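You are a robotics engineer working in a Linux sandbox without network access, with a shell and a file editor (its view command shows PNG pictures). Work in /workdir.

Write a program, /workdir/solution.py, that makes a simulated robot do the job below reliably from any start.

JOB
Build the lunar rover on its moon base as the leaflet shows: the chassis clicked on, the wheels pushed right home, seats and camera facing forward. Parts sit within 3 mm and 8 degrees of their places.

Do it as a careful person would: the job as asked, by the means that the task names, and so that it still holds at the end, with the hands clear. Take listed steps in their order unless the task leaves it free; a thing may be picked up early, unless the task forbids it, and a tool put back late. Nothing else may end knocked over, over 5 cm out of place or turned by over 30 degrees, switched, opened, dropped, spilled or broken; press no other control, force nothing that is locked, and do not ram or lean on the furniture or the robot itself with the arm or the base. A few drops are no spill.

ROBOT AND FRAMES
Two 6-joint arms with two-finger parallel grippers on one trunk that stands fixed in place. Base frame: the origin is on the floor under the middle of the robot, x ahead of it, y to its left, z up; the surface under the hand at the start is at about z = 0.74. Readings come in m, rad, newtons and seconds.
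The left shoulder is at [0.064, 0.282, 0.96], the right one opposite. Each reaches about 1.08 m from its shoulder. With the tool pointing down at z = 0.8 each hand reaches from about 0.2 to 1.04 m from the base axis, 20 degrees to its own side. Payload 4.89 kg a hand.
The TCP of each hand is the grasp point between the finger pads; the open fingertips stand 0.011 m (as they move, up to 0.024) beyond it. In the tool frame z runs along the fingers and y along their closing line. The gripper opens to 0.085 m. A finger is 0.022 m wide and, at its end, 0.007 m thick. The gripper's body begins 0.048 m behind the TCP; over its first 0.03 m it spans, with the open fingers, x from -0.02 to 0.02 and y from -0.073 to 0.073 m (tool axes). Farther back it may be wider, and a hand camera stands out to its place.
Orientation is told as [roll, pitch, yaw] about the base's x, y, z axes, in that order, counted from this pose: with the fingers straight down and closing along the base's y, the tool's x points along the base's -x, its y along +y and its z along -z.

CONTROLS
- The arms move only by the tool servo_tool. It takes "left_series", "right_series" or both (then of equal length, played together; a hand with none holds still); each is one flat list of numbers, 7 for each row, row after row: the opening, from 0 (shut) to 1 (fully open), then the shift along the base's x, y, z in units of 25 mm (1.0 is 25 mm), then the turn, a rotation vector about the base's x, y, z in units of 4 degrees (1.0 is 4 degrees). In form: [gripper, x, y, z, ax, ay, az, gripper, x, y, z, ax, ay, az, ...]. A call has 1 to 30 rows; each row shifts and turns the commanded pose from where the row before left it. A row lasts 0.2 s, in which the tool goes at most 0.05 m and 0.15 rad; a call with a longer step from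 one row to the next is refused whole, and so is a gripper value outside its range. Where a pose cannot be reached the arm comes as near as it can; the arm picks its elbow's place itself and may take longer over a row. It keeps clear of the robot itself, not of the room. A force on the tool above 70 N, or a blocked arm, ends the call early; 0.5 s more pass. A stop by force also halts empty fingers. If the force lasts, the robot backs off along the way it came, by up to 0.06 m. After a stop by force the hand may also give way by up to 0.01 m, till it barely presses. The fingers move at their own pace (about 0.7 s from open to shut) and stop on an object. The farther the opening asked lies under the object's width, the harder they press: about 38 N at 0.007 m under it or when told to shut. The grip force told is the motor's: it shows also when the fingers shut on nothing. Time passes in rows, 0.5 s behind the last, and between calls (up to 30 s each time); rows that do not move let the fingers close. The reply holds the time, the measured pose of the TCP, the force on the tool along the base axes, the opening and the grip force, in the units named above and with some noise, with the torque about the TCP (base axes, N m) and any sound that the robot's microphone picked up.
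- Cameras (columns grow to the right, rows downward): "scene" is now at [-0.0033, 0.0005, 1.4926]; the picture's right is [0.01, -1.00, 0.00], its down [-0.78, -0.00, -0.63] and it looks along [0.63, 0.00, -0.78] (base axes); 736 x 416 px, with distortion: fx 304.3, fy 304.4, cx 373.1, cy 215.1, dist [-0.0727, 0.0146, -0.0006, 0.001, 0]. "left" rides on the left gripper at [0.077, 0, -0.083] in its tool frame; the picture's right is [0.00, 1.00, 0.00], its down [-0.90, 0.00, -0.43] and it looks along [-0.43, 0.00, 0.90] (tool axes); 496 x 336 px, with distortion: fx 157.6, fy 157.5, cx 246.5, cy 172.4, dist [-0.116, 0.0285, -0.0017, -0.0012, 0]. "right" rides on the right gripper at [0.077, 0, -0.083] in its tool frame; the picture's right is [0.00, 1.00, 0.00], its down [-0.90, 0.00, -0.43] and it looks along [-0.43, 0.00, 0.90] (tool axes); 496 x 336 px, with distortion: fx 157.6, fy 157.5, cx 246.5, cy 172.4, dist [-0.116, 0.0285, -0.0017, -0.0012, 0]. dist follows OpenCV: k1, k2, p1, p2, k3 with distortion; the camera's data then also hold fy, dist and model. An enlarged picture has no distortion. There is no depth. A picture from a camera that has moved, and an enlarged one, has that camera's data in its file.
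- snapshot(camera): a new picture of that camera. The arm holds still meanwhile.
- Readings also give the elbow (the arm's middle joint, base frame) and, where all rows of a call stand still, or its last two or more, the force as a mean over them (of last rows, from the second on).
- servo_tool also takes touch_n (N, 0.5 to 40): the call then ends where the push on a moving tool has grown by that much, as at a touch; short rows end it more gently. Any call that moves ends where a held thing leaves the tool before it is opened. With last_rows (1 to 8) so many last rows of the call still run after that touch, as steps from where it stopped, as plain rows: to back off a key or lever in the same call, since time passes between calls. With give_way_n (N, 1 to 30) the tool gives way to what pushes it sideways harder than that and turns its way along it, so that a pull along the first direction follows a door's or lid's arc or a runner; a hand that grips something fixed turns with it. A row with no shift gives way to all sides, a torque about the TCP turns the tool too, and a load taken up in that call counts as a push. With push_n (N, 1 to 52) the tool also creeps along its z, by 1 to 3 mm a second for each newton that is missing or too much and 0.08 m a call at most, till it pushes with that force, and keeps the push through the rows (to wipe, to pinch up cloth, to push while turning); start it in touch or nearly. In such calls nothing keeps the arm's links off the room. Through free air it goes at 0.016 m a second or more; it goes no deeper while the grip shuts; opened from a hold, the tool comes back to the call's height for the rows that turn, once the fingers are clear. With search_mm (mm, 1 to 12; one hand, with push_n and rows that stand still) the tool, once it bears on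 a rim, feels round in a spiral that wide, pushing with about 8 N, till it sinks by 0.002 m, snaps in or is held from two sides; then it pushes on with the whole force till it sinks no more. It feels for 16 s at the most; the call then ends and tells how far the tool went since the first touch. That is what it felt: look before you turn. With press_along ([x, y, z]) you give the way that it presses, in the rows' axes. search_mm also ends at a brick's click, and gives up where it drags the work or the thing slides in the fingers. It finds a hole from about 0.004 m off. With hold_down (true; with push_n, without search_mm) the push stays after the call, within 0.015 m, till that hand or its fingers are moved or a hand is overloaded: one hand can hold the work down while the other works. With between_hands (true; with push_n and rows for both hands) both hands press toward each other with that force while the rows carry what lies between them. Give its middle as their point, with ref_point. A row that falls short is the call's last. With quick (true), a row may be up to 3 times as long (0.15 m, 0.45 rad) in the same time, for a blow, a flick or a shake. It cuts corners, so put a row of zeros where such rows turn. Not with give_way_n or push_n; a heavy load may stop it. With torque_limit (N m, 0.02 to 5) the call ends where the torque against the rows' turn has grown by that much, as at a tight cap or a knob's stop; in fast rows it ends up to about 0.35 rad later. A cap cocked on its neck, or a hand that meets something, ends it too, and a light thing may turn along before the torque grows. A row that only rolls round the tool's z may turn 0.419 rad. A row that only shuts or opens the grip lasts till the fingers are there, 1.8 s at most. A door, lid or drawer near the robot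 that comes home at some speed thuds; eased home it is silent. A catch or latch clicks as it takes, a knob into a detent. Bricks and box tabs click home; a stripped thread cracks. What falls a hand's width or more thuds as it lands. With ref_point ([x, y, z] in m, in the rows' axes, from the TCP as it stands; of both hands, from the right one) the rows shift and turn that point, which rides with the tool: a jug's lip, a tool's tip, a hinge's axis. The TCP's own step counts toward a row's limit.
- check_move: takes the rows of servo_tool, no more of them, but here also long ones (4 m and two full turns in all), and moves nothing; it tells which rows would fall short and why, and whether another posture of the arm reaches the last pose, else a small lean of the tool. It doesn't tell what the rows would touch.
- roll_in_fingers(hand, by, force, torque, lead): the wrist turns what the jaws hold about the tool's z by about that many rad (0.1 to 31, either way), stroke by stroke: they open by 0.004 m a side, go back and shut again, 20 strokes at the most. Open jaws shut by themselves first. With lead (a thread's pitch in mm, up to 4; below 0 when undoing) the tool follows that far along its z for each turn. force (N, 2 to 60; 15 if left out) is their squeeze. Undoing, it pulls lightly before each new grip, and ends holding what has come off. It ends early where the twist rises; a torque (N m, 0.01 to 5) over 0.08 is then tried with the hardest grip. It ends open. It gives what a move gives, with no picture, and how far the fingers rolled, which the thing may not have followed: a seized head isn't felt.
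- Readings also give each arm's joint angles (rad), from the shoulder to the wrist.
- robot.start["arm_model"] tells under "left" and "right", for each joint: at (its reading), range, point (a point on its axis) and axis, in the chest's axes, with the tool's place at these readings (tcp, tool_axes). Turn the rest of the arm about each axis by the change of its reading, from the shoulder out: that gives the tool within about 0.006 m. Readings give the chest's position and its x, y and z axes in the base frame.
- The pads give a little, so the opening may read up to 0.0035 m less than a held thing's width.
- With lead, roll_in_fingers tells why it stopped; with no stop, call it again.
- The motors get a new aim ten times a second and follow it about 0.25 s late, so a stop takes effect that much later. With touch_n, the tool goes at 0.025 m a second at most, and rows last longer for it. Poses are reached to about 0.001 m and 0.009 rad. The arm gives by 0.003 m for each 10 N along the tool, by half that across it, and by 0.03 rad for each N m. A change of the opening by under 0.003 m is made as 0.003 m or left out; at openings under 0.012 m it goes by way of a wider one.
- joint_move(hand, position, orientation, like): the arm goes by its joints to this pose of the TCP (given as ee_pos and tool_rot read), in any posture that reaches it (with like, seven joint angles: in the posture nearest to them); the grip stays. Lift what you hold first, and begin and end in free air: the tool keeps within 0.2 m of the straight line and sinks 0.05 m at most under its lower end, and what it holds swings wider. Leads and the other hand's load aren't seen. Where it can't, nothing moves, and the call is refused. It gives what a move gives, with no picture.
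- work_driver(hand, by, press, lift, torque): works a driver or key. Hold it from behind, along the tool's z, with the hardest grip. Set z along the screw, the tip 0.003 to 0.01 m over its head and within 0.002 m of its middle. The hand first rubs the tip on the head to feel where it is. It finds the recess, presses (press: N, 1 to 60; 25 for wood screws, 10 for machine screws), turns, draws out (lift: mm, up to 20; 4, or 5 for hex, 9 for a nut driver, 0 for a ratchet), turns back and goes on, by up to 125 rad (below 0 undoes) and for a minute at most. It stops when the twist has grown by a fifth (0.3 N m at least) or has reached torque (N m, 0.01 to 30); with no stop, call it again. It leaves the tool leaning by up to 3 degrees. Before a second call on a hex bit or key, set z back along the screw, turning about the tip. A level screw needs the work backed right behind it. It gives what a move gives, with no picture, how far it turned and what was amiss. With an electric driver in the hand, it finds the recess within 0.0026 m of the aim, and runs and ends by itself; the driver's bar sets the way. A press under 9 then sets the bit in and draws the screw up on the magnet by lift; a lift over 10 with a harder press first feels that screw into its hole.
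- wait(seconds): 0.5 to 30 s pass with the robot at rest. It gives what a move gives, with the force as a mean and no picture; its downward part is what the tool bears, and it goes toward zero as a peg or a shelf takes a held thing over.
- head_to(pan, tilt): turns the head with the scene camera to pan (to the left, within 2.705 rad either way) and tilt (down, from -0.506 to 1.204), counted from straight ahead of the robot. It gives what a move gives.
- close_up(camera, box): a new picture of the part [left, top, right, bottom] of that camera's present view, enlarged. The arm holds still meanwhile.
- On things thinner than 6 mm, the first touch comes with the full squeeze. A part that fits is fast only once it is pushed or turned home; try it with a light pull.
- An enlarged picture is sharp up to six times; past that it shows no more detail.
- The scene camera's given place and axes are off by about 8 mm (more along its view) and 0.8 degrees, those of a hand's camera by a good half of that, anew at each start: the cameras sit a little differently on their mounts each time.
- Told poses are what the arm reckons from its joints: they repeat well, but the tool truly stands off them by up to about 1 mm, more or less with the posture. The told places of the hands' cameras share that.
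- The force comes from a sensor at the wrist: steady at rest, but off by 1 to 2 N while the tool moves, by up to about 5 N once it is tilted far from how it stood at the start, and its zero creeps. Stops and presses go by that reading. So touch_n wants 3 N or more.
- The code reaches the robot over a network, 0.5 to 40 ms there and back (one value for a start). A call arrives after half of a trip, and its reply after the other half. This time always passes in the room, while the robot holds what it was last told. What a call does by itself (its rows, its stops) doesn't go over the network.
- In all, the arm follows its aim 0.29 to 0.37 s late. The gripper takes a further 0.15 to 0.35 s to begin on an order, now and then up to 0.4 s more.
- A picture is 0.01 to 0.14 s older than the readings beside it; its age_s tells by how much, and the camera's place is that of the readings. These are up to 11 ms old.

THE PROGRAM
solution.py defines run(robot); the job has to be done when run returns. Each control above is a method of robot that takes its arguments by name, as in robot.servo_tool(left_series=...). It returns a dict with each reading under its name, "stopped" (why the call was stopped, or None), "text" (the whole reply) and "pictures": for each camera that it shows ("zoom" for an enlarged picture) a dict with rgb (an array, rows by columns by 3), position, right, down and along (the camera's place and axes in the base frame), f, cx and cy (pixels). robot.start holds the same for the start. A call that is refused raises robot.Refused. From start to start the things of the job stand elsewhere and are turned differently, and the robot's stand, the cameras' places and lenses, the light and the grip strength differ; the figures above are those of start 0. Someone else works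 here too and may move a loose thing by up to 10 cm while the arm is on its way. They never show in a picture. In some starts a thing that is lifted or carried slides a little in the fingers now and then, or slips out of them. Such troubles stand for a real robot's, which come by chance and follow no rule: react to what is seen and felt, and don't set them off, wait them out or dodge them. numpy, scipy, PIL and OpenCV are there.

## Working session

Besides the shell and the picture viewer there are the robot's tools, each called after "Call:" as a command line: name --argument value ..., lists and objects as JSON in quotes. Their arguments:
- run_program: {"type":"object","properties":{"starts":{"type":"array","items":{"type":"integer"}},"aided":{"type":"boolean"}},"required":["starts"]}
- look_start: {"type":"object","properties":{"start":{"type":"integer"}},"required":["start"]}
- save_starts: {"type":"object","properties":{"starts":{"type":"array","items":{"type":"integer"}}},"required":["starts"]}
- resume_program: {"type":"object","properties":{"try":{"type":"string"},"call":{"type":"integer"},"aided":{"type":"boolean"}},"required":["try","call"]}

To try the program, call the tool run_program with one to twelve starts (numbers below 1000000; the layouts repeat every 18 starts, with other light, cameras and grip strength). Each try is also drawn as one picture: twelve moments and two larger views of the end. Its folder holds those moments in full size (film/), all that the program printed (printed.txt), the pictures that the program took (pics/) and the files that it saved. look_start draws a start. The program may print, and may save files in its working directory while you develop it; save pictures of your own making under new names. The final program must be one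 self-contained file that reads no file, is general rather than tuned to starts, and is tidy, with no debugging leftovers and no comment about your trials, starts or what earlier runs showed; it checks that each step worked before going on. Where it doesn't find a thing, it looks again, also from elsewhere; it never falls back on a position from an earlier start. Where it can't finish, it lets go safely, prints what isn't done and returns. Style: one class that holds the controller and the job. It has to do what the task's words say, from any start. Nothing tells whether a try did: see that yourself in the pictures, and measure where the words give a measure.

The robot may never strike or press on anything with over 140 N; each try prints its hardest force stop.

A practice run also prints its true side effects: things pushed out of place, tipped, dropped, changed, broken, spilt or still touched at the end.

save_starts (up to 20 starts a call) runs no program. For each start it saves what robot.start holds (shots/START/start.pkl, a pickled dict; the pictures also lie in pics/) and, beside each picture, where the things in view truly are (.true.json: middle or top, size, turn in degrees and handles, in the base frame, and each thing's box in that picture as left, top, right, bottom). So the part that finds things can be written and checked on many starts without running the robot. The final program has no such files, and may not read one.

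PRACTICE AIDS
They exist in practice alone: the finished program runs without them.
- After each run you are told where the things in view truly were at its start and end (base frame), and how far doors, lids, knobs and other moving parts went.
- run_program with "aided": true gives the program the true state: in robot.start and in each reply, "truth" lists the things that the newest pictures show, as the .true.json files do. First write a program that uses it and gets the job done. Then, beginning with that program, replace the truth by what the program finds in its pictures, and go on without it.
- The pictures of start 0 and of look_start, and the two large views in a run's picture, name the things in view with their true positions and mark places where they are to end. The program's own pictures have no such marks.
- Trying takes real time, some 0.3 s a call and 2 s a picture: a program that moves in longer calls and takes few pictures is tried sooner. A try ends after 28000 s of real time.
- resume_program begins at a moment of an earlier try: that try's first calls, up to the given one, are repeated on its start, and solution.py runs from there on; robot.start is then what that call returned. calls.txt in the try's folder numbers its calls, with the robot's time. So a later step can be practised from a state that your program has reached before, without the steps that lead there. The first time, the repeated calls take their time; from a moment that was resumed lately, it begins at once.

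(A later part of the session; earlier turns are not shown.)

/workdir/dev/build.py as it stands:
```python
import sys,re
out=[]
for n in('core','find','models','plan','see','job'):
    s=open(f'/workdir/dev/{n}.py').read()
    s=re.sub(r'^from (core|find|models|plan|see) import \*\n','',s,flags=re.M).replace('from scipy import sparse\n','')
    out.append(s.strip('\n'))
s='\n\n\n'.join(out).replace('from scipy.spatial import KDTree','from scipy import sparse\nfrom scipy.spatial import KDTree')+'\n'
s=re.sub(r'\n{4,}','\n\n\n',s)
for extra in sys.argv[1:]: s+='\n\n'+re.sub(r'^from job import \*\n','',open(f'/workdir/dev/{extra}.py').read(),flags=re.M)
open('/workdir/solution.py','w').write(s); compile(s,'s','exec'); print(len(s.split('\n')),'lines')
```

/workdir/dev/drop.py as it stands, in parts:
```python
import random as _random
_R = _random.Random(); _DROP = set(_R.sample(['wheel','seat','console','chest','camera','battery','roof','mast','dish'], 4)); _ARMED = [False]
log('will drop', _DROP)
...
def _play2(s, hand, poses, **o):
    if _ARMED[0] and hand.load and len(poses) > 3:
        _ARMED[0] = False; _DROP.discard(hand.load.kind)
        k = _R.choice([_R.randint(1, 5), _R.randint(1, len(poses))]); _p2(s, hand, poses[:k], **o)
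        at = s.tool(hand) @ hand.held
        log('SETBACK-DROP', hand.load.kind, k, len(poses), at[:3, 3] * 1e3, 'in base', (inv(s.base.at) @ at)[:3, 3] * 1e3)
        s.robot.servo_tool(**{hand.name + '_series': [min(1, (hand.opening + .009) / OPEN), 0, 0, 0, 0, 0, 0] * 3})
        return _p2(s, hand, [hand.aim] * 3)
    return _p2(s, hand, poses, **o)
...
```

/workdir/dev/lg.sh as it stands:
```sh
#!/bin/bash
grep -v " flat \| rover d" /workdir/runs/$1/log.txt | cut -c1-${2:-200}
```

Call:
run_program --starts '[136,137,138,140,141,142]'

```text
start 136: the program ran to its end; ended at 915 s after 505 calls; force stops 0; side effects: none; picture: runs/027_start136/film.png
truly, at the start (base frame, m): moon base middle [0.665, -0.02, 0.772], turned 7.0 degrees; rover wheel middle [0.535, -0.274, 0.772], turned -89.0 degrees; rover wheel middle [0.594, -0.273, 0.772], turned -89.0 degrees; rover wheel middle [0.536, -0.374, 0.772], turned -89.0 degrees; rover wheel middle [0.596, -0.373, 0.772], turned -89.0 degrees; rover seat middle [0.608, 0.273, 0.767], turned -54.0 degrees; rover seat middle [0.551, 0.302, 0.767], turned 55.0 degrees; control console middle [0.545, 0.246, 0.763], turned -32.0 degrees; sample chest middle [0.627, 0.31, 0.758], turned 131.0 degrees; rover camera middle [0.584, 0.122, 0.767], turned -83.0 degrees; battery block middle [0.489, 0.208, 0.763], turned -22.0 degrees; solar roof middle [0.492, -0.415, 0.755], turned 164.0 degrees; aerial mast middle [0.528, -0.196, 0.784], turned -96.0 degrees; aerial dish middle [0.731, -0.486, 0.757], turned -130.0 degrees; rover chassis middle [0.766, 0.245, 0.76], turned -158.0 degrees; rover board middle [0.647, -0.074, 0.748], turned -89.0 degrees
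truly, at the end (base frame, m): moon base middle [0.665, -0.02, 0.772], turned 7.0 degrees; rover wheel middle [0.596, 0.015, 0.793], turned 7.0 degrees; rover wheel middle [0.606, -0.071, 0.793], turned 7.0 degrees; rover wheel middle [0.723, 0.031, 0.793], turned 7.0 degrees; rover wheel middle [0.733, -0.055, 0.793], turned 7.0 degrees; rover seat middle [0.675, -0.034, 0.819], turned 7.0 degrees; rover seat middle [0.672, -0.004, 0.819], turned 7.0 degrees; control console middle [0.642, -0.023, 0.815], turned 7.0 degrees; sample chest middle [0.61, -0.027, 0.81], turned -173.0 degrees; rover camera middle [0.573, -0.032, 0.819], turned 7.0 degrees; battery block middle [0.716, -0.014, 0.815], turned 7.0 degrees; solar roof middle [0.716, -0.013, 0.829], turned -173.0 degrees; aerial mast middle [0.752, -0.009, 0.836], turned -107.0 degrees; aerial dish middle [0.752, -0.009, 0.877], turned 156.0 degrees; rover chassis middle [0.665, -0.02, 0.8], turned 7.0 degrees
The rover is built.

start 137: the program ran to its end; ended at 943 s after 535 calls; force stops 0; side effects: none; picture: runs/027_start137/film.png
truly, at the start (base frame, m): moon base middle [0.732, -0.05, 0.772], turned -90.0 degrees; rover wheel middle [0.597, -0.249, 0.772], turned -90.0 degrees; rover wheel middle [0.657, -0.249, 0.772], turned -90.0 degrees; rover wheel middle [0.597, -0.349, 0.772], turned -90.0 degrees; rover wheel middle [0.657, -0.349, 0.772], turned -90.0 degrees; rover seat middle [0.643, 0.294, 0.767], turned 175.0 degrees; rover seat middle [0.583, 0.293, 0.767], turned -62.0 degrees; control console middle [0.583, 0.383, 0.751], turned 83.0 degrees; sample chest middle [0.611, 0.237, 0.758], turned 45.0 degrees; rover camera middle [0.662, 0.143,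 0.767], turned 15.0 degrees; battery block middle [0.857, 0.044, 0.763], turned -28.0 degrees; solar roof middle [0.541, -0.24, 0.752], turned -170.0 degrees; aerial mast middle [0.751, -0.415, 0.784], turned -5.0 degrees; aerial dish middle [0.599, -0.439, 0.763], turned -135.0 degrees; rover chassis middle [0.772, 0.22, 0.76], turned -87.0 degrees; rover board middle [0.712, -0.05, 0.748], turned -90.0 degrees
truly, at the end (base frame, m): moon base middle [0.732, -0.05, 0.772], turned -90.0 degrees; rover wheel middle [0.775, 0.014, 0.793], turned -90.0 degrees; rover wheel middle [0.689, 0.014, 0.793], turned -90.0 degrees; rover wheel middle [0.775, -0.114, 0.793], turned -90.0 degrees; rover wheel middle [0.689, -0.114, 0.793], turned -90.0 degrees; rover seat middle [0.717, -0.059, 0.819], turned -90.0 degrees; rover seat middle [0.746, -0.059, 0.819], turned -90.0 degrees; control console middle [0.732, -0.027, 0.815], turned -90.0 degrees; sample chest middle [0.732, 0.005, 0.81], turned -90.0 degrees; rover camera middle [0.732, 0.043, 0.819], turned -90.0 degrees; battery block middle [0.732, -0.102, 0.815], turned -90.0 degrees; solar roof middle [0.733, -0.101, 0.829], turned 90.0 degrees; aerial mast middle [0.732, -0.138, 0.836], turned 92.0 degrees; aerial dish middle [0.732, -0.138, 0.877], turned -102.0 degrees; rover chassis middle [0.732, -0.05, 0.8], turned -90.0 degrees
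The rover is built.

start 138: the program ran to its end; ended at 965 s after 532 calls; force stops 0; side effects: none; picture: runs/027_start138/film.png
truly, at the start (base frame, m): moon base middle [0.732, 0.094, 0.772], turned 170.0 degrees; rover wheel middle [0.597, -0.149, 0.772], turned -90.0 degrees; rover wheel middle [0.657, -0.149, 0.772], turned -90.0 degrees; rover wheel middle [0.597, -0.249, 0.772], turned -90.0 degrees; rover wheel middle [0.657, -0.249, 0.772], turned -90.0 degrees; rover seat middle [0.637, 0.474, 0.752], turned 172.0 degrees; rover seat middle [0.584, 0.449, 0.767], turned -165.0 degrees; control console middle [0.696, 0.31, 0.763], turned -55.0 degrees; sample chest middle [0.57, 0.342, 0.758], turned 149.0 degrees; rover camera middle [0.651, 0.246, 0.767], turned -84.0 degrees; battery block middle [0.565, 0.244, 0.763], turned 176.0 degrees; solar roof middle [0.689, -0.07, 0.755], turned -130.0 degrees; aerial mast middle [0.538, -0.328, 0.776], turned -172.0 degrees; aerial dish middle [0.836, -0.223, 0.763], turned 154.0 degrees; rover chassis middle [0.781, 0.417, 0.76], turned -173.0 degrees; rover board middle [0.712, 0.05, 0.748], turned -90.0 degrees
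truly, at the end (base frame, m): moon base middle [0.732, 0.094, 0.772], turned 170.0 degrees; rover wheel middle [0.788, 0.04, 0.793], turned -10.0 degrees; rover wheel middle [0.803, 0.126, 0.793], turned 170.0 degrees; rover wheel middle [0.662, 0.062, 0.793], turned -10.0 degrees; rover wheel middle [0.676, 0.148, 0.793], turned -10.0 degrees; rover seat middle [0.721, 0.081, 0.819], turned 170.0 degrees; rover seat middle [0.726, 0.11, 0.819], turned 169.0 degrees; control console middle [0.754, 0.09, 0.815], turned 170.0 degrees; sample chest middle [0.786, 0.085, 0.81], turned 170.0 degrees; rover camera middle [0.823, 0.078, 0.819], turned 170.0 degrees; battery block middle [0.681, 0.103, 0.815], turned 170.0 degrees; solar roof middle [0.681, 0.104, 0.829], turned 170.0 degrees; aerial mast middle [0.645, 0.109, 0.836], turned -174.0 degrees; aerial dish middle [0.645, 0.109, 0.877], turned 170.0 degrees; rover chassis middle [0.732, 0.094, 0.8], turned 170.0 degrees
The rover is built.

start 140: the program ran to its end; ended at 946 s after 544 calls; force stops 0; side effects: none; picture: runs/027_start140/film.png
truly, at the start (base frame, m): moon base middle [0.582, 0.0, 0.772], turned -90.0 degrees; rover wheel middle [0.447, -0.199, 0.772], turned -90.0 degrees; rover wheel middle [0.507, -0.199, 0.772], turned -90.0 degrees; rover wheel middle [0.447, -0.299, 0.772], turned -90.0 degrees; rover wheel middle [0.507, -0.299, 0.772], turned -90.0 degrees; rover seat middle [0.505, 0.415, 0.764], turned -146.0 degrees; rover seat middle [0.476, 0.362, 0.767], turned -2.0 degrees; control console middle [0.48, 0.283, 0.763], turned -21.0 degrees; sample chest middle [0.453, 0.416, 0.755], turned 149.0 degrees; rover camera middle [0.539, 0.152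, 0.767], turned -4.0 degrees; battery block middle [0.472, 0.156, 0.763], turned 85.0 degrees; solar roof middle [0.395, 0.047, 0.753], turned -33.0 degrees; aerial mast middle [0.593, -0.288, 0.784], turned -180.0 degrees; aerial dish middle [0.541, -0.412, 0.757], turned 131.0 degrees; rover chassis middle [0.632, 0.303, 0.76], turned 67.0 degrees; rover board middle [0.562, 0.0, 0.748], turned -90.0 degrees
truly, at the end (base frame, m): moon base middle [0.582, 0.0, 0.772], turned -90.0 degrees; rover wheel middle [0.625, 0.064, 0.793], turned -90.0 degrees; rover wheel middle [0.539, 0.064, 0.793], turned -90.0 degrees; rover wheel middle [0.625, -0.064, 0.793], turned -90.0 degrees; rover wheel middle [0.539, -0.064, 0.793], turned -90.0 degrees; rover seat middle [0.596, -0.009, 0.819], turned -91.0 degrees; rover seat middle [0.567, -0.009, 0.819], turned -91.0 degrees; control console middle [0.582, 0.022, 0.815], turned -90.0 degrees; sample chest middle [0.582, 0.055, 0.81], turned 90.0 degrees; rover camera middle [0.582, 0.092, 0.819], turned -91.0 degrees; battery block middle [0.582, -0.052, 0.815], turned 90.0 degrees; solar roof middle [0.581, -0.052, 0.829], turned -90.0 degrees; aerial mast middle [0.582, -0.088, 0.836], turned -93.0 degrees; aerial dish middle [0.581, -0.088, 0.877], turned -134.0 degrees; rover chassis middle [0.582, 0.0, 0.8], turned -90.0 degrees
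The rover is built.

start 141: the program ran to its end; ended at 955 s after 521 calls; force stops 0; side effects: none; picture: runs/027_start141/film.png
truly, at the start (base frame, m): moon base middle [0.557, -0.032, 0.772], turned 81.0 degrees; rover wheel middle [0.397, -0.249, 0.772], turned -90.0 degrees; rover wheel middle [0.457, -0.249, 0.772], turned -90.0 degrees; rover wheel middle [0.397, -0.349, 0.772], turned -90.0 degrees; rover wheel middle [0.457, -0.349, 0.772], turned -90.0 degrees; rover seat middle [0.448, 0.367, 0.759], turned -31.0 degrees; rover seat middle [0.394, 0.334, 0.767], turned -32.0 degrees; control console middle [0.512, 0.352, 0.763], turned 104.0 degrees; sample chest middle [0.446, 0.218, 0.758], turned -1.0 degrees; rover camera middle [0.45, 0.172, 0.767], turned -10.0 degrees; battery block middle [0.396, 0.105, 0.763], turned 7.0 degrees; solar roof middle [0.639, -0.36, 0.755], turned 52.0 degrees; aerial mast middle [0.382, -0.047, 0.784], turned -55.0 degrees; aerial dish middle [0.334, -0.175, 0.755], turned -60.0 degrees; rover chassis middle [0.572, 0.22, 0.76], turned -87.0 degrees; rover leaflet middle [0.799, 0.058, 0.873], turned -89.0 degrees
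truly, at the end (base frame, m): moon base middle [0.557, -0.032, 0.772], turned 81.0 degrees; rover wheel middle [0.504, -0.088, 0.793], turned -99.0 degrees; rover wheel middle [0.59, -0.102, 0.793], turned -99.0 degrees; rover wheel middle [0.524, 0.038, 0.793], turned -99.0 degrees; rover wheel middle [0.61, 0.024, 0.793], turned -99.0 degrees; rover seat middle [0.544, -0.021, 0.819], turned 81.0 degrees; rover seat middle [0.573, -0.026, 0.819], turned 81.0 degrees; control console middle [0.553, -0.054, 0.815], turned 81.0 degrees; sample chest middle [0.548, -0.086, 0.81], turned 81.0 degrees; rover camera middle [0.542, -0.123, 0.819], turned 81.0 degrees; battery block middle [0.565, 0.019, 0.815], turned -99.0 degrees; solar roof middle [0.565, 0.019, 0.829], turned 81.0 degrees; aerial mast middle [0.571, 0.055, 0.836], turned -1.0 degrees; aerial dish middle [0.571, 0.054, 0.877], turned -27.0 degrees; rover chassis middle [0.557, -0.032, 0.8], turned 81.0 degrees
The rover is built.

start 142: the program ran to its end; ended at 997 s after 566 calls; force stops 0; side effects: none; picture: runs/027_start142/film.png
truly, at the start (base frame, m): moon base middle [0.633, 0.034, 0.772], turned -90.0 degrees; rover wheel middle [0.498, -0.165, 0.772], turned -90.0 degrees; rover wheel middle [0.558, -0.165, 0.772], turned -90.0 degrees; rover wheel middle [0.499, -0.265, 0.772], turned -90.0 degrees; rover wheel middle [0.559, -0.265, 0.772], turned -90.0 degrees; rover seat middle [0.567, 0.384, 0.767], turned -82.0 degrees; rover seat middle [0.506, 0.449, 0.759], turned -107.0 degrees; control console middle [0.566, 0.451, 0.751], turned -91.0 degrees; sample chest middle [0.488, 0.327, 0.758], turned -56.0 degrees; rover camera middle [0.555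, 0.206, 0.767], turned -128.0 degrees; battery block middle [0.439, 0.131, 0.76], turned -46.0 degrees; solar roof middle [0.535, -0.337, 0.755], turned -179.0 degrees; aerial mast middle [0.472, -0.34, 0.784], turned 6.0 degrees; aerial dish middle [0.618, -0.24, 0.763], turned 146.0 degrees; rover chassis middle [0.672, 0.304, 0.76], turned -87.0 degrees; rover board middle [0.613, 0.034, 0.748], turned -90.0 degrees
truly, at the end (base frame, m): moon base middle [0.632, 0.034, 0.772], turned -90.0 degrees; rover wheel middle [0.675, 0.098, 0.793], turned -90.0 degrees; rover wheel middle [0.589, 0.098, 0.793], turned -90.0 degrees; rover wheel middle [0.675, -0.03, 0.793], turned -90.0 degrees; rover wheel middle [0.589, -0.03, 0.793], turned -90.0 degrees; rover seat middle [0.618, 0.025, 0.819], turned -90.0 degrees; rover seat middle [0.646, 0.025, 0.819], turned -90.0 degrees; control console middle [0.632, 0.056, 0.815], turned -90.0 degrees; sample chest middle [0.632, 0.088, 0.81], turned -90.0 degrees; rover camera middle [0.632, 0.126, 0.819], turned -90.0 degrees; battery block middle [0.632, -0.018, 0.815], turned 90.0 degrees; solar roof middle [0.632, -0.019, 0.829], turned -90.0 degrees; aerial mast middle [0.632, -0.055, 0.836], turned 100.0 degrees; aerial dish middle [0.632, -0.054, 0.877], turned 162.0 degrees; rover chassis middle [0.632, 0.034, 0.8], turned -90.0 degrees
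The rover is built.
```

```bash
cd /workdir/dev; mkdir -p old/v027; cp core.py find.py models.py plan.py see.py job.py old/v027/; python sm.py 027 | cut -c1-220
```

```text
== 027_start136  782 #505 END [] t 915.0 [' 361']
   # 38 chassis: probes 1 # 84 > ['heard: snap']
   #439 mast: probes 1 realign d[0.1 0.1 0. ] s0.38
== 027_start137  793 #535 END [] t 943.1 [' 360']
   # 39 chassis: probes 1 # 91 > ['heard: snap']
   #298 console: probes 0 #304 plan console NONE 0.3s | console side1 ax1 c7.9 tilt 30/60
   #409 battery: probes 1 held d[0.7 0.3 2.5] r3.9 sup 0.40/0.43/0.82
   #499 dish: probes 1 held d[-0.   0.  -1.6] r0.0 sup 0.69/0.60/0.70
== 027_start138  802 #532 END [] t 965.4 [' 336']
   # 40 chassis: probes 1 # 80 > ['heard: snap']
   #222 left seat: probes 1 held d[-0.  -0.1  3. ] r0.0 sup 0.67/0.74/0.81
   #262 right seat: probes 0 seat side1 ax0 c8.6 tilt 44/45 | seat side1 ax0 c9.3 tilt 29/60
   #488 dish: probes 1 held d[ 0.4  1.4 -2.8] r-0.1 sup 0.53/0.55/0.80 | held d[ 1.6 -0.1  5.3] r-1.0 sup 0.40/0.57/0.84
== 027_start140  797 #544 END [] t 945.6 [' 359']
   # 41 chassis: probes 1 # 86 > ['heard: snap']
   #274 right seat: probes 0 #274 plan seat NONE 0.0s | #274 plan seat NONE 0.4s
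   #291 right seat: probes 1 seat side1 ax0 c9.4 tilt 45/45
== 027_start141  794 #521 END [] t 954.8 [' 322']
   # 40 chassis: probes 1 held d[-0.   0.1  2.9] r0.0 sup 0.48/0.72/0.73 | # 99 > ['heard: snap']
   #323 chest: probes 0 chest side1 ax1 c6.8 tilt 30/30
   #335 chest: probes 1 locate chest n3 m0.70 lead0.08 T0 [522.8
   #483 dish: probes 1 held d[ 0.   0.1 -2.1] r-0.0 sup 0.61/0.67/0.73
== 027_start142  868 #566 END [] t 997.4 [' 313']
   # 43 chassis: probes 1 # 86 > ['heard: snap']
   #237 left seat: probes 2 locate console n3 m0.77 lead0.00 T91 [56 | locate console n4 m0.72 lead0.01 T91 [56 | locate console n5 m0.71 lead0.02 T91 [56
   #293 right seat: probes 0 #300 plan seat NONE 0.1s
   #344 console: probes 1 console side1 ax1 c5.0 tilt 46/45
```

View /workdir/runs/027_start138/film.png

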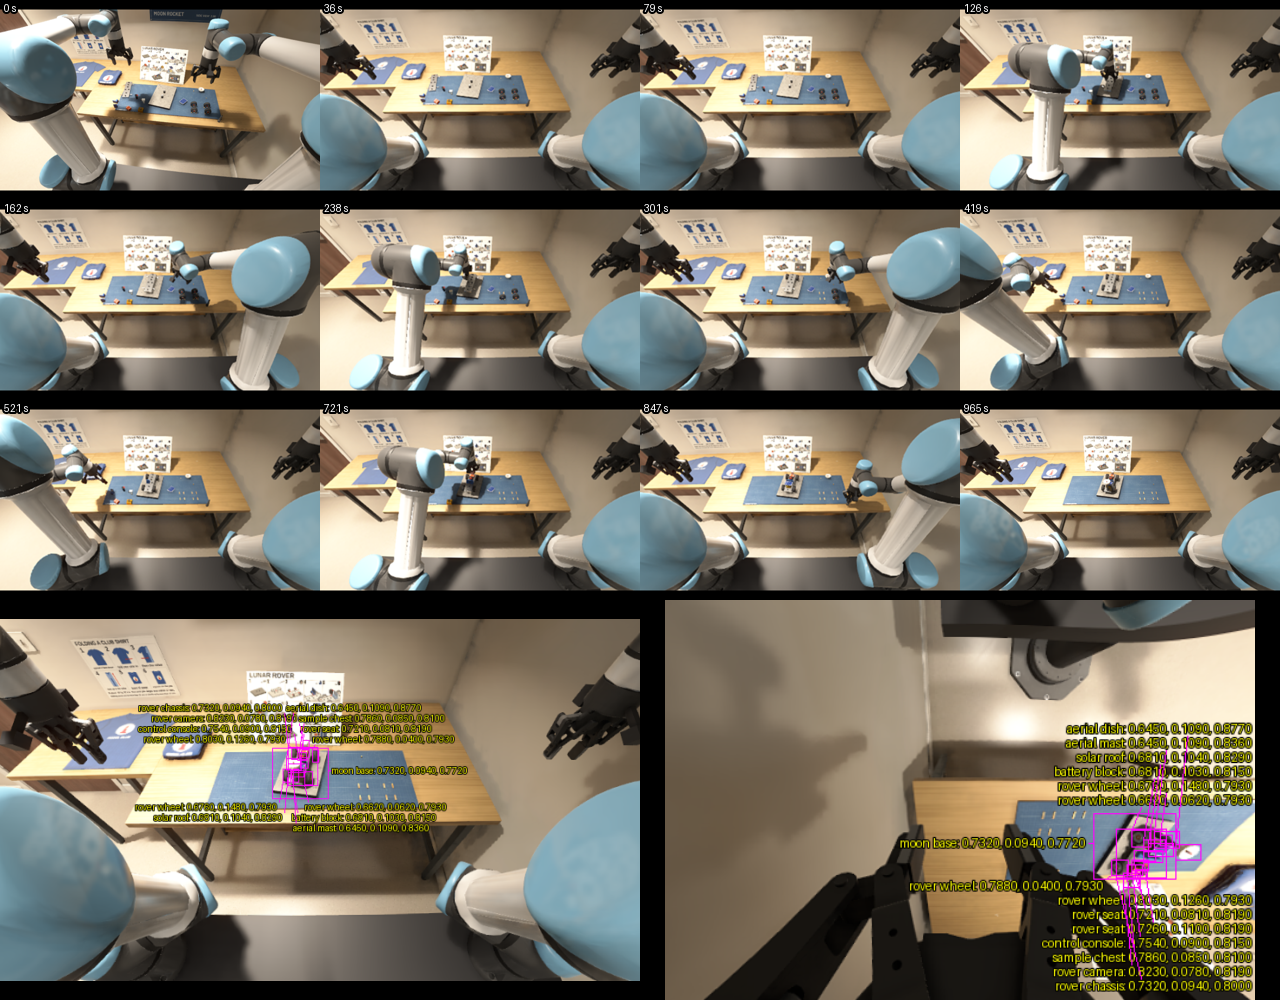

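```bash
cd /workdir/dev; sed -i "s/'dish'\], 4))/'dish'], 3))/; s/k = _R.choice(\[_R.randint(1, 5), _R.randint(1, len(poses))\])/k = _R.choice([_R.randint(1, len(poses)), len(poses) - _R.randint(0, min(8, len(poses) - 1))])/" drop.py; cat drop.py | head -14; python build.py debug drop
```

```text
import random as _random
_R = _random.Random(); _DROP = set(_R.sample(['wheel','seat','console','chest','camera','battery','roof','mast','dish'], 3)); _ARMED = [False]
log('will drop', _DROP)
_p2 = B.play; _t2 = B.travel
def _travel(s, hand, goal):
    _ARMED[0] = bool(hand.load) and hand.load.kind in _DROP
    try: return _t2(s, hand, goal)
    finally: _ARMED[0] = False
def _play2(s, hand, poses, **o):
    if _ARMED[0] and hand.load and len(poses) > 3:
        _ARMED[0] = False; _DROP.discard(hand.load.kind)
        k = _R.choice([_R.randint(1, len(poses)), len(poses) - _R.randint(0, min(8, len(poses) - 1))]); _p2(s, hand, poses[:k], **o)
        at = s.tool(hand) @ hand.held
        log('SETBACK-DROP', hand.load.kind, k, len(poses), at[:3, 3] * 1e3, 'in base', (inv(s.base.at) @ at)[:3, 3] * 1e3)
1844 lines
```

Call:
run_program --starts '[144,146,147,149,151,153]' --aided true

```text
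start 144: the program ran to its end; ended at 1804 s after 950 calls; force stops 0; side effects: none; picture: runs/028_start144/film.png
truly, at the start (base frame, m): moon base middle [0.651, -0.018, 0.772], turned -95.0 degrees; rover wheel middle [0.497, -0.199, 0.772], turned -90.0 degrees; rover wheel middle [0.557, -0.199, 0.772], turned -90.0 degrees; rover wheel middle [0.497, -0.299, 0.772], turned -90.0 degrees; rover wheel middle [0.557, -0.299, 0.772], turned -90.0 degrees; rover seat middle [0.558, 0.384, 0.767], turned 127.0 degrees; rover seat middle [0.497, 0.35, 0.767], turned -95.0 degrees; control console middle [0.57, 0.315, 0.763], turned -88.0 degrees; sample chest middle [0.635, 0.414, 0.755], turned -170.0 degrees; rover camera middle [0.561, 0.222, 0.767], turned -78.0 degrees; battery block middle [0.488, -0.002, 0.763], turned -49.0 degrees; solar roof middle [0.767, -0.307, 0.755], turned -28.0 degrees; aerial mast middle [0.453, -0.314, 0.784], turned 7.0 degrees; aerial dish middle [0.579, -0.418, 0.755], turned -31.0 degrees; rover chassis middle [0.672, 0.27, 0.76], turned -87.0 degrees; rover board middle [0.612, 0.0, 0.748], turned -90.0 degrees
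truly, at the end (base frame, m): moon base middle [0.651, -0.018, 0.772], turned -95.0 degrees; rover wheel middle [0.699, 0.042, 0.793], turned -95.0 degrees; rover wheel middle [0.613, 0.049, 0.793], turned -95.0 degrees; rover wheel middle [0.689, -0.085, 0.793], turned -95.0 degrees; rover wheel middle [0.603, -0.078, 0.793], turned -95.0 degrees; rover seat middle [0.664, -0.028, 0.819], turned -95.0 degrees; rover seat middle [0.636, -0.026, 0.819], turned -94.0 degrees; control console middle [0.653, 0.004, 0.815], turned -94.0 degrees; sample chest middle [0.656, 0.037, 0.81], turned 85.0 degrees; rover camera middle [0.659, 0.074, 0.819], turned -95.0 degrees; battery block middle [0.647, -0.07, 0.815], turned -95.0 degrees; solar roof middle [0.647, -0.07, 0.829], turned 85.0 degrees; aerial mast middle [0.644, -0.106, 0.836], turned 92.0 degrees; aerial dish middle [0.644, -0.106, 0.877], turned 69.0 degrees; rover chassis middle [0.651, -0.018, 0.8], turned -95.0 degrees
Setback: the seat slipped out of the fingers
Setback: the left seat met something on its way to the rover
Setback: the left seat met something on its way to the rover
Setback: the left seat met something on its way to the rover
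Setback: the left seat met something on its way to the rover
Setback: the left seat met something on its way to the rover
Setback: the seat isn't where it was
Setback: the console slipped out of the fingers
Setback: the camera slipped out of the fingers
The rover is built.

start 146: the program ran to its end; ended at 2649 s after 1286 calls; force stops 0; side effects: rv samples is still touched; picture: runs/028_start146/film.png
truly, at the start (base frame, m): moon base middle [0.641, -0.052, 0.772], turned -175.0 degrees; rover wheel middle [0.532, -0.207, 0.772], turned -91.0 degrees; rover wheel middle [0.592, -0.209, 0.772], turned -91.0 degrees; rover wheel middle [0.529, -0.307, 0.772], turned -91.0 degrees; rover wheel middle [0.589, -0.309, 0.772], turned -91.0 degrees; rover seat middle [0.609, 0.37, 0.767], turned -115.0 degrees; rover seat middle [0.514, 0.334, 0.767], turned 21.0 degrees; control console middle [0.607, 0.261, 0.763], turned -101.0 degrees; sample chest middle [0.546, 0.39, 0.758], turned -53.0 degrees; rover camera middle [0.624, 0.144, 0.767], turned 89.0 degrees; battery block middle [0.492, 0.248, 0.762], turned 111.0 degrees; solar roof middle [0.703, -0.364, 0.755], turned 25.0 degrees; aerial mast middle [0.807, 0.096, 0.784], turned -155.0 degrees; aerial dish middle [0.492, -0.355, 0.763], turned -174.0 degrees; rover chassis middle [0.729, 0.272, 0.76], turned 96.0 degrees; rover board middle [0.651, -0.012, 0.748], turned -91.0 degrees
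truly, at the end (base frame, m): moon base middle [0.641, -0.053, 0.772], turned -175.0 degrees; rover wheel middle [0.709, -0.091, 0.793], turned 5.0 degrees; rover wheel middle [0.702, -0.004, 0.793], turned 5.0 degrees; rover wheel middle [0.581, -0.101, 0.793], turned -175.0 degrees; rover wheel middle [0.574, -0.015, 0.793], turned 5.0 degrees; rover seat middle [0.634, -0.068, 0.819], turned -175.0 degrees; rover seat middle [0.631, -0.039, 0.819], turned -175.0 degrees; control console middle [0.664, -0.051, 0.815], turned -176.0 degrees; sample chest middle [0.419, -0.52, 1.121], turned 0.0 degrees; rover camera middle [0.624, 0.144, 0.767], turned 89.0 degrees; battery block middle [0.492, 0.248, 0.762], turned 111.0 degrees; solar roof middle [0.703, -0.364, 0.755], turned 25.0 degrees; aerial mast middle [0.807, 0.096, 0.784], turned -155.0 degrees; aerial dish middle [0.492, -0.355, 0.763], turned -174.0 degrees; rover chassis middle [0.641, -0.053, 0.8], turned -175.0 degrees
Setback: the chest slipped out of the fingers
Setback: the fingers didn't close on the console
Setback: the chest can't be found
Setback: the chest can't be found
Setback: the chest can't be gripped where it lies
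Setback: the chest can't be gripped where it lies
Setback: the right hand can't get a view of [ 0.92 -0.04  0.74]
Setback: the chest can't be gripped where it lies
Setback: the right hand can't get a view of [ 0.92 -0.04  0.74]
Not done: chest, camera, battery, roof, mast, dish

start 147: the program ran to its end; ended at 1906 s after 987 calls; force stops 0; side effects: none; picture: runs/028_start147/film.png
truly, at the start (base frame, m): moon base middle [0.669, 0.058, 0.772], turned -101.0 degrees; rover wheel middle [0.495, -0.154, 0.772], turned -90.0 degrees; rover wheel middle [0.555, -0.153, 0.772], turned -90.0 degrees; rover wheel middle [0.496, -0.254, 0.772], turned -90.0 degrees; rover wheel middle [0.556, -0.253, 0.772], turned -90.0 degrees; rover seat middle [0.63, 0.482, 0.752], turned -176.0 degrees; rover seat middle [0.463, 0.482, 0.752], turned -55.0 degrees; control console middle [0.576, 0.456, 0.76], turned -144.0 degrees; sample chest middle [0.532, 0.328, 0.758], turned -132.0 degrees; rover camera middle [0.546, 0.242, 0.767], turned -84.0 degrees; battery block middle [0.492, -0.056, 0.763], turned -107.0 degrees; solar roof middle [0.568, -0.326, 0.755], turned -106.0 degrees; aerial mast middle [0.728, -0.227, 0.784], turned -90.0 degrees; aerial dish middle [0.675, -0.353, 0.763], turned -169.0 degrees; rover chassis middle [0.667, 0.316, 0.76], turned -87.0 degrees; rover board middle [0.609, 0.046, 0.748], turned -90.0 degrees
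truly, at the end (base frame, m): moon base middle [0.668, 0.058, 0.772], turned -101.0 degrees; rover wheel middle [0.722, 0.112, 0.793], turned -101.0 degrees; rover wheel middle [0.638, 0.129, 0.793], turned -101.0 degrees; rover wheel middle [0.698, -0.013, 0.793], turned -101.0 degrees; rover wheel middle [0.613, 0.004, 0.793], turned -101.0 degrees; rover seat middle [0.676, 0.391, 0.753], turned -104.0 degrees; rover seat middle [0.651, 0.052, 0.819], turned -101.0 degrees; control console middle [0.576, 0.456, 0.76], turned -144.0 degrees; sample chest middle [0.532, 0.328, 0.758], turned -132.0 degrees; rover camera middle [0.546, 0.242, 0.767], turned -84.0 degrees; battery block middle [0.492, -0.056, 0.763], turned -107.0 degrees; solar roof middle [0.568, -0.326, 0.755], turned -106.0 degrees; aerial mast middle [0.728, -0.227, 0.784], turned -90.0 degrees; aerial dish middle [0.675, -0.353, 0.763], turned -169.0 degrees; rover chassis middle [0.668, 0.058, 0.8], turned -101.0 degrees
Setback: the seat slipped out of the fingers
Setback: the seat can't be gripped where it lies
Setback: the seat can't be gripped where it lies
Setback: the seat can't be gripped where it lies
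Setback: the seat can't be gripped where it lies
Setback: the seat can't be gripped where it lies
Setback: the seat can't be gripped where it lies
Setback: the seat can't be gripped where it lies
Setback: the seat can't be gripped where it lies
Setback: the seat can't be gripped where it lies
Not done: right seat, console, chest, camera, battery, roof, mast, dish

start 149: the program ran to its end; ended at 598 s after 397 calls; force stops 0; side effects: none; picture: runs/028_start149/film.png
truly, at the start (base frame, m): moon base middle [0.567, 0.063, 0.772], turned -92.0 degrees; rover wheel middle [0.426, -0.131, 0.772], turned -92.0 degrees; rover wheel middle [0.486, -0.133, 0.772], turned -92.0 degrees; rover wheel middle [0.423, -0.231, 0.772], turned -92.0 degrees; rover wheel middle [0.483, -0.233, 0.772], turned -92.0 degrees; rover seat middle [0.502, 0.45, 0.767], turned 174.0 degrees; rover seat middle [0.451, 0.386, 0.767], turned 1.0 degrees; control console middle [0.512, 0.375, 0.763], turned 72.0 degrees; sample chest middle [0.458, 0.337, 0.758], turned 62.0 degrees; rover camera middle [0.507, 0.285, 0.767], turned -14.0 degrees; battery block middle [0.707, 0.341, 0.763], turned -172.0 degrees; solar roof middle [0.407, 0.043, 0.755], turned 66.0 degrees; aerial mast middle [0.447, -0.054, 0.784], turned -92.0 degrees; aerial dish middle [0.677, -0.146, 0.763], turned 173.0 degrees; rover chassis middle [0.615, 0.332, 0.76], turned -89.0 degrees; rover leaflet middle [0.852, 0.19, 0.873], turned -94.0 degrees
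truly, at the end (base frame, m): moon base middle [0.567, 0.063, 0.772], turned -92.0 degrees; rover wheel middle [0.526, 0.129, 0.793], turned -92.0 degrees; rover wheel middle [0.499, 0.067, 0.792], turned -90.0 degrees; rover wheel middle [0.522, 0.001, 0.793], turned -92.0 degrees; rover wheel middle [0.612, 0.126, 0.793], turned -92.0 degrees; rover seat middle [0.502, 0.45, 0.767], turned 174.0 degrees; rover seat middle [0.451, 0.386, 0.767], turned 1.0 degrees; control console middle [0.512, 0.375, 0.763], turned 72.0 degrees; sample chest middle [0.458, 0.337, 0.758], turned 62.0 degrees; rover camera middle [0.507, 0.285, 0.767], turned -14.0 degrees; battery block middle [0.708, 0.341, 0.763], turned -172.0 degrees; solar roof middle [0.408, 0.043, 0.755], turned 66.0 degrees; aerial mast middle [0.447, -0.054, 0.784], turned -92.0 degrees; aerial dish middle [0.677, -0.146, 0.763], turned 173.0 degrees; rover chassis middle [0.567, 0.063, 0.8], turned -92.0 degrees
Setback: the wheel slipped out of the fingers
Setback: row 1 steps farther than a row can; nothing moved
Setback: the left arm falls short of its aim
Setback: the left arm falls short of its aim
Setback: the left arm falls short of its aim
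Setback: the left arm falls short of its aim
Setback: the left arm falls short of its aim
Setback: the left arm falls short of its aim
Setback: the left arm falls short of its aim
Not done: rear right wheel, left seat, right seat, console, chest, camera, battery, roof, mast, dish

start 151: the program ran to its end; ended at 1081 s after 607 calls; force stops 0; side effects: none; picture: runs/028_start151/film.png
truly, at the start (base frame, m): moon base middle [0.682, 0.0, 0.772], turned -90.0 degrees; rover wheel middle [0.547, -0.198, 0.772], turned -90.0 degrees; rover wheel middle [0.607, -0.198, 0.772], turned -90.0 degrees; rover wheel middle [0.547, -0.298, 0.772], turned -90.0 degrees; rover wheel middle [0.607, -0.298, 0.772], turned -90.0 degrees; rover seat middle [0.59, 0.299, 0.767], turned 83.0 degrees; rover seat middle [0.566, 0.376, 0.767], turned -81.0 degrees; control console middle [0.642, 0.425, 0.747], turned 48.0 degrees; sample chest middle [0.512, 0.301, 0.758], turned -86.0 degrees; rover camera middle [0.643, 0.215, 0.767], turned -134.0 degrees; battery block middle [0.54, 0.061, 0.763], turned 178.0 degrees; solar roof middle [0.752, -0.2, 0.755], turned 125.0 degrees; aerial mast middle [0.664, -0.347, 0.784], turned 7.0 degrees; aerial dish middle [0.494, -0.374, 0.755], turned 100.0 degrees; rover chassis middle [0.743, 0.267, 0.76], turned -87.0 degrees; rover board middle [0.662, 0.0, 0.748], turned -90.0 degrees
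truly, at the end (base frame, m): moon base middle [0.681, 0.0, 0.772], turned -90.0 degrees; rover wheel middle [0.725, 0.063, 0.793], turned -91.0 degrees; rover wheel middle [0.639, 0.064, 0.793], turned -91.0 degrees; rover wheel middle [0.724, -0.065, 0.793], turned -91.0 degrees; rover wheel middle [0.637, -0.064, 0.793], turned -91.0 degrees; rover seat middle [0.667, -0.009, 0.819], turned -91.0 degrees; rover seat middle [0.695, -0.009, 0.819], turned -91.0 degrees; control console middle [0.681, 0.022, 0.815], turned -90.0 degrees; sample chest middle [0.682, 0.055, 0.81], turned -91.0 degrees; rover camera middle [0.682, 0.093, 0.819], turned -91.0 degrees; battery block middle [0.681, -0.052, 0.815], turned 89.0 degrees; solar roof middle [0.681, -0.052, 0.829], turned -91.0 degrees; aerial mast middle [0.68, -0.088, 0.836], turned 107.0 degrees; aerial dish middle [0.681, -0.088, 0.877], turned 114.0 degrees; rover chassis middle [0.681, 0.0, 0.8], turned -91.0 degrees
Setback: the seat slipped out of the fingers
Setback: the chest slipped out of the fingers
Setback: the mast slipped out of the fingers
The rover is built.

start 153: the program ran to its end; ended at 1271 s after 736 calls; force stops 0; side effects: none; picture: runs/028_start153/film.png
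truly, at the start (base frame, m): moon base middle [0.693, -0.028, 0.772], turned -89.0 degrees; rover wheel middle [0.497, -0.299, 0.772], turned -90.0 degrees; rover wheel middle [0.557, -0.299, 0.772], turned -90.0 degrees; rover wheel middle [0.497, -0.399, 0.772], turned -90.0 degrees; rover wheel middle [0.557, -0.399, 0.772], turned -90.0 degrees; rover seat middle [0.643, 0.276, 0.767], turned 74.0 degrees; rover seat middle [0.467, 0.316, 0.759], turned -108.0 degrees; control console middle [0.548, 0.227, 0.763], turned 42.0 degrees; sample chest middle [0.468, 0.235, 0.758], turned -29.0 degrees; rover camera middle [0.516, 0.118, 0.767], turned 12.0 degrees; battery block middle [0.516, 0.023, 0.763], turned 137.0 degrees; solar roof middle [0.646, -0.241, 0.755], turned -177.0 degrees; aerial mast middle [0.822, -0.384, 0.748], turned 92.0 degrees; aerial dish middle [0.691, -0.497, 0.763], turned -115.0 degrees; rover chassis middle [0.706, 0.187, 0.76], turned -179.0 degrees; rover board middle [0.612, -0.1, 0.748], turned -90.0 degrees
truly, at the end (base frame, m): moon base middle [0.693, -0.028, 0.772], turned -89.0 degrees; rover wheel middle [0.734, 0.037, 0.793], turned -89.0 degrees; rover wheel middle [0.648, 0.035, 0.793], turned -89.0 degrees; rover wheel middle [0.737, -0.091, 0.793], turned -89.0 degrees; rover wheel middle [0.651, -0.093, 0.793], turned -89.0 degrees; rover seat middle [0.678, -0.038, 0.819], turned -89.0 degrees; rover seat middle [0.707, -0.037, 0.819], turned -89.0 degrees; control console middle [0.692, -0.006, 0.815], turned -88.0 degrees; sample chest middle [0.692, 0.027, 0.81], turned -89.0 degrees; rover camera middle [0.69, 0.065, 0.819], turned -89.0 degrees; battery block middle [0.694, -0.08, 0.815], turned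 91.0 degrees; solar roof middle [0.694, -0.08, 0.829], turned -89.0 degrees; aerial mast middle [0.695, -0.116, 0.836], turned -103.0 degrees; aerial dish middle [0.695, -0.116, 0.877], turned -83.0 degrees; rover chassis middle [0.693, -0.028, 0.8], turned -89.0 degrees
Setback: the console slipped out of the fingers
Setback: the chest slipped out of the fingers
Setback: the mast slipped out of the fingers
The rover is built.
```

```bash
cd /workdir/dev; ./lg.sh 028_start149 210 | grep -A300 "STEP rear right" | grep -v "STEP\|spot" | head -24; grep -n "" ../runs/028_start149/calls.txt | sed -n '340,372p' | cut -c1-110
```

```text
 379 #237    > ["right hand out of reach, approached as far as the arm can: row 27 (row 27: the arm would meet the robot's body; short by 0.012 m and 0.035 rad)"]
 379 #237 SETBACK Refused('row 1 steps farther than a row can; nothing moved') sup 0.7276231740338356 ['build', 'find', 'examine', 'look', 'travel', 'move', 'play', 'f', 'call']
 396 #254    > ["left hand out of reach, approached as far as the arm can: row 16 (row 16: the arm would meet the robot's body; short by 0.012 m and 0.0 rad)"]
 396 #255    > ["left hand out of reach, approached as far as the arm can: row 1 (row 1: the arm would meet the robot's body; short by 0.025 m and 0.0 rad)"]
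 397 #256    > ["left hand out of reach, approached as far as the arm can: row 1 (row 1: the arm would meet the robot's body; short by 0.026 m and 0.0 rad)"]
 397 #256 SETBACK Setback('the left arm falls short of its aim') sup 0.4309115204115635 ['review', 'look', 'travel', 'move']
 418 #277    > ["left hand out of reach, approached as far as the arm can: row 7 (row 7: the arm would meet the robot's body; short by 0.005 m and 0.087 rad)"]
 418 #278    > ["left hand out of reach, approached as far as the arm can: row 1 (row 1: the arm would meet the robot's body; short by 0.004 m and 0.07 rad)"]
 419 #279    > ["left hand out of reach, approached as far as the arm can: row 1 (row 1: the arm would meet the robot's body; short by 0.004 m and 0.07 rad)"]
 419 #279 SETBACK Setback('the left arm falls short of its aim') sup 0.4468291452087978 ['review', 'look', 'travel', 'move']
 419 #280    > ["left hand out of reach, approached as far as the arm can: row 1 (row 1: the arm would meet the robot's body; short by 0.012 m and 0.0 rad)"]
 438 #302    > ["left hand out of reach, approached as far as the arm can: row 9 (row 9: the arm would meet the robot's body; short by 0.003 m and 0.052 rad)"]
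 439 #303    > ["left hand out of reach, approached as far as the arm can: row 4 (row 4: the arm would meet the robot's body; short by 0.003 m and 0.052 rad)"]
 439 #304    > ["left hand out of reach, approached as far as the arm can: row 4 (row 4: the arm would meet the robot's body; short by 0.003 m and 0.052 rad)"]
 439 #304 SETBACK Setback('the left arm falls short of its aim') sup 0.44846288330409423 ['review', 'look', 'travel', 'move']
 440 #305    > ["left hand out of reach, approached as far as the arm can: row 1 (row 1: the arm would meet the robot's body; short by 0.024 m and 0.0 rad)"]
 456 #321    > ["left hand out of reach, approached as far as the arm can: row 16 (row 16: the arm would meet the robot's body; short by 0.012 m and 0.0 rad)"]
 456 #322    > ["left hand out of reach, approached as far as the arm can: row 1 (row 1: the arm would meet the robot's body; short by 0.026 m and 0.0 rad)"]
 457 #323    > ["left hand out of reach, approached as far as the arm can: row 1 (row 1: the arm would meet the robot's body; short by 0.026 m and 0.0 rad)"]
 457 #323 SETBACK Setback('the left arm falls short of its aim') sup 0.4392653467525843 ['review', 'look', 'travel', 'move']
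 473 #342    > ["left hand out of reach, approached as far as the arm can: row 7 (row 7: the arm would meet the robot's body; short by 0.005 m and 0.087 rad)"]
 474 #343    > ["left hand out of reach, approached as far as the arm can: row 1 (row 1: the arm would meet the robot's body; short by 0.003 m and 0.052 rad)"]
 474 #344    > ["left hand out of reach, approached as far as the arm can: row 1 (row 1: the arm would meet the robot's body; short by 0.003 m and 0.052 rad)"]
 474 #344 SETBACK Setback('the left arm falls short of its aim') sup 0.9177139270620993 ['review', 'look', 'travel', 'move']
340:340 536.7 s servo_tool
341:341 536.7 s close_up
342:342 538.8 s servo_tool
343:343 539.7 s servo_tool
344:344 540.6 s servo_tool
345:345 541.5 s servo_tool
346:346 543.8 s servo_tool
347:347 544.9 s servo_tool
348:348 545.9 s head_to
349:349 545.9 s close_up
350:350 546.0 s close_up
351:351 546.0 s close_up
352:352 546.1 s close_up
353:353 546.1 s close_up
354:354 546.2 s close_up
355:355 546.2 s close_up
356:356 546.3 s close_up
357:357 546.3 s close_up
358:358 546.4 s close_up
359:359 546.4 s close_up
360:360 546.5 s close_up
361:361 553.5 s servo_tool
362:362 554.6 s servo_tool
363:363 554.7 s close_up
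364:364 558.6 s servo_tool
365:365 558.6 s close_up
366:366 561.7 s servo_tool
367:367 563.2 s servo_tool
368:368 564.7 s servo_tool
369:369 565.6 s servo_tool
370:370 568.1 s servo_tool
371:371 569.1 s servo_tool
372:372 570.2 s head_to
```

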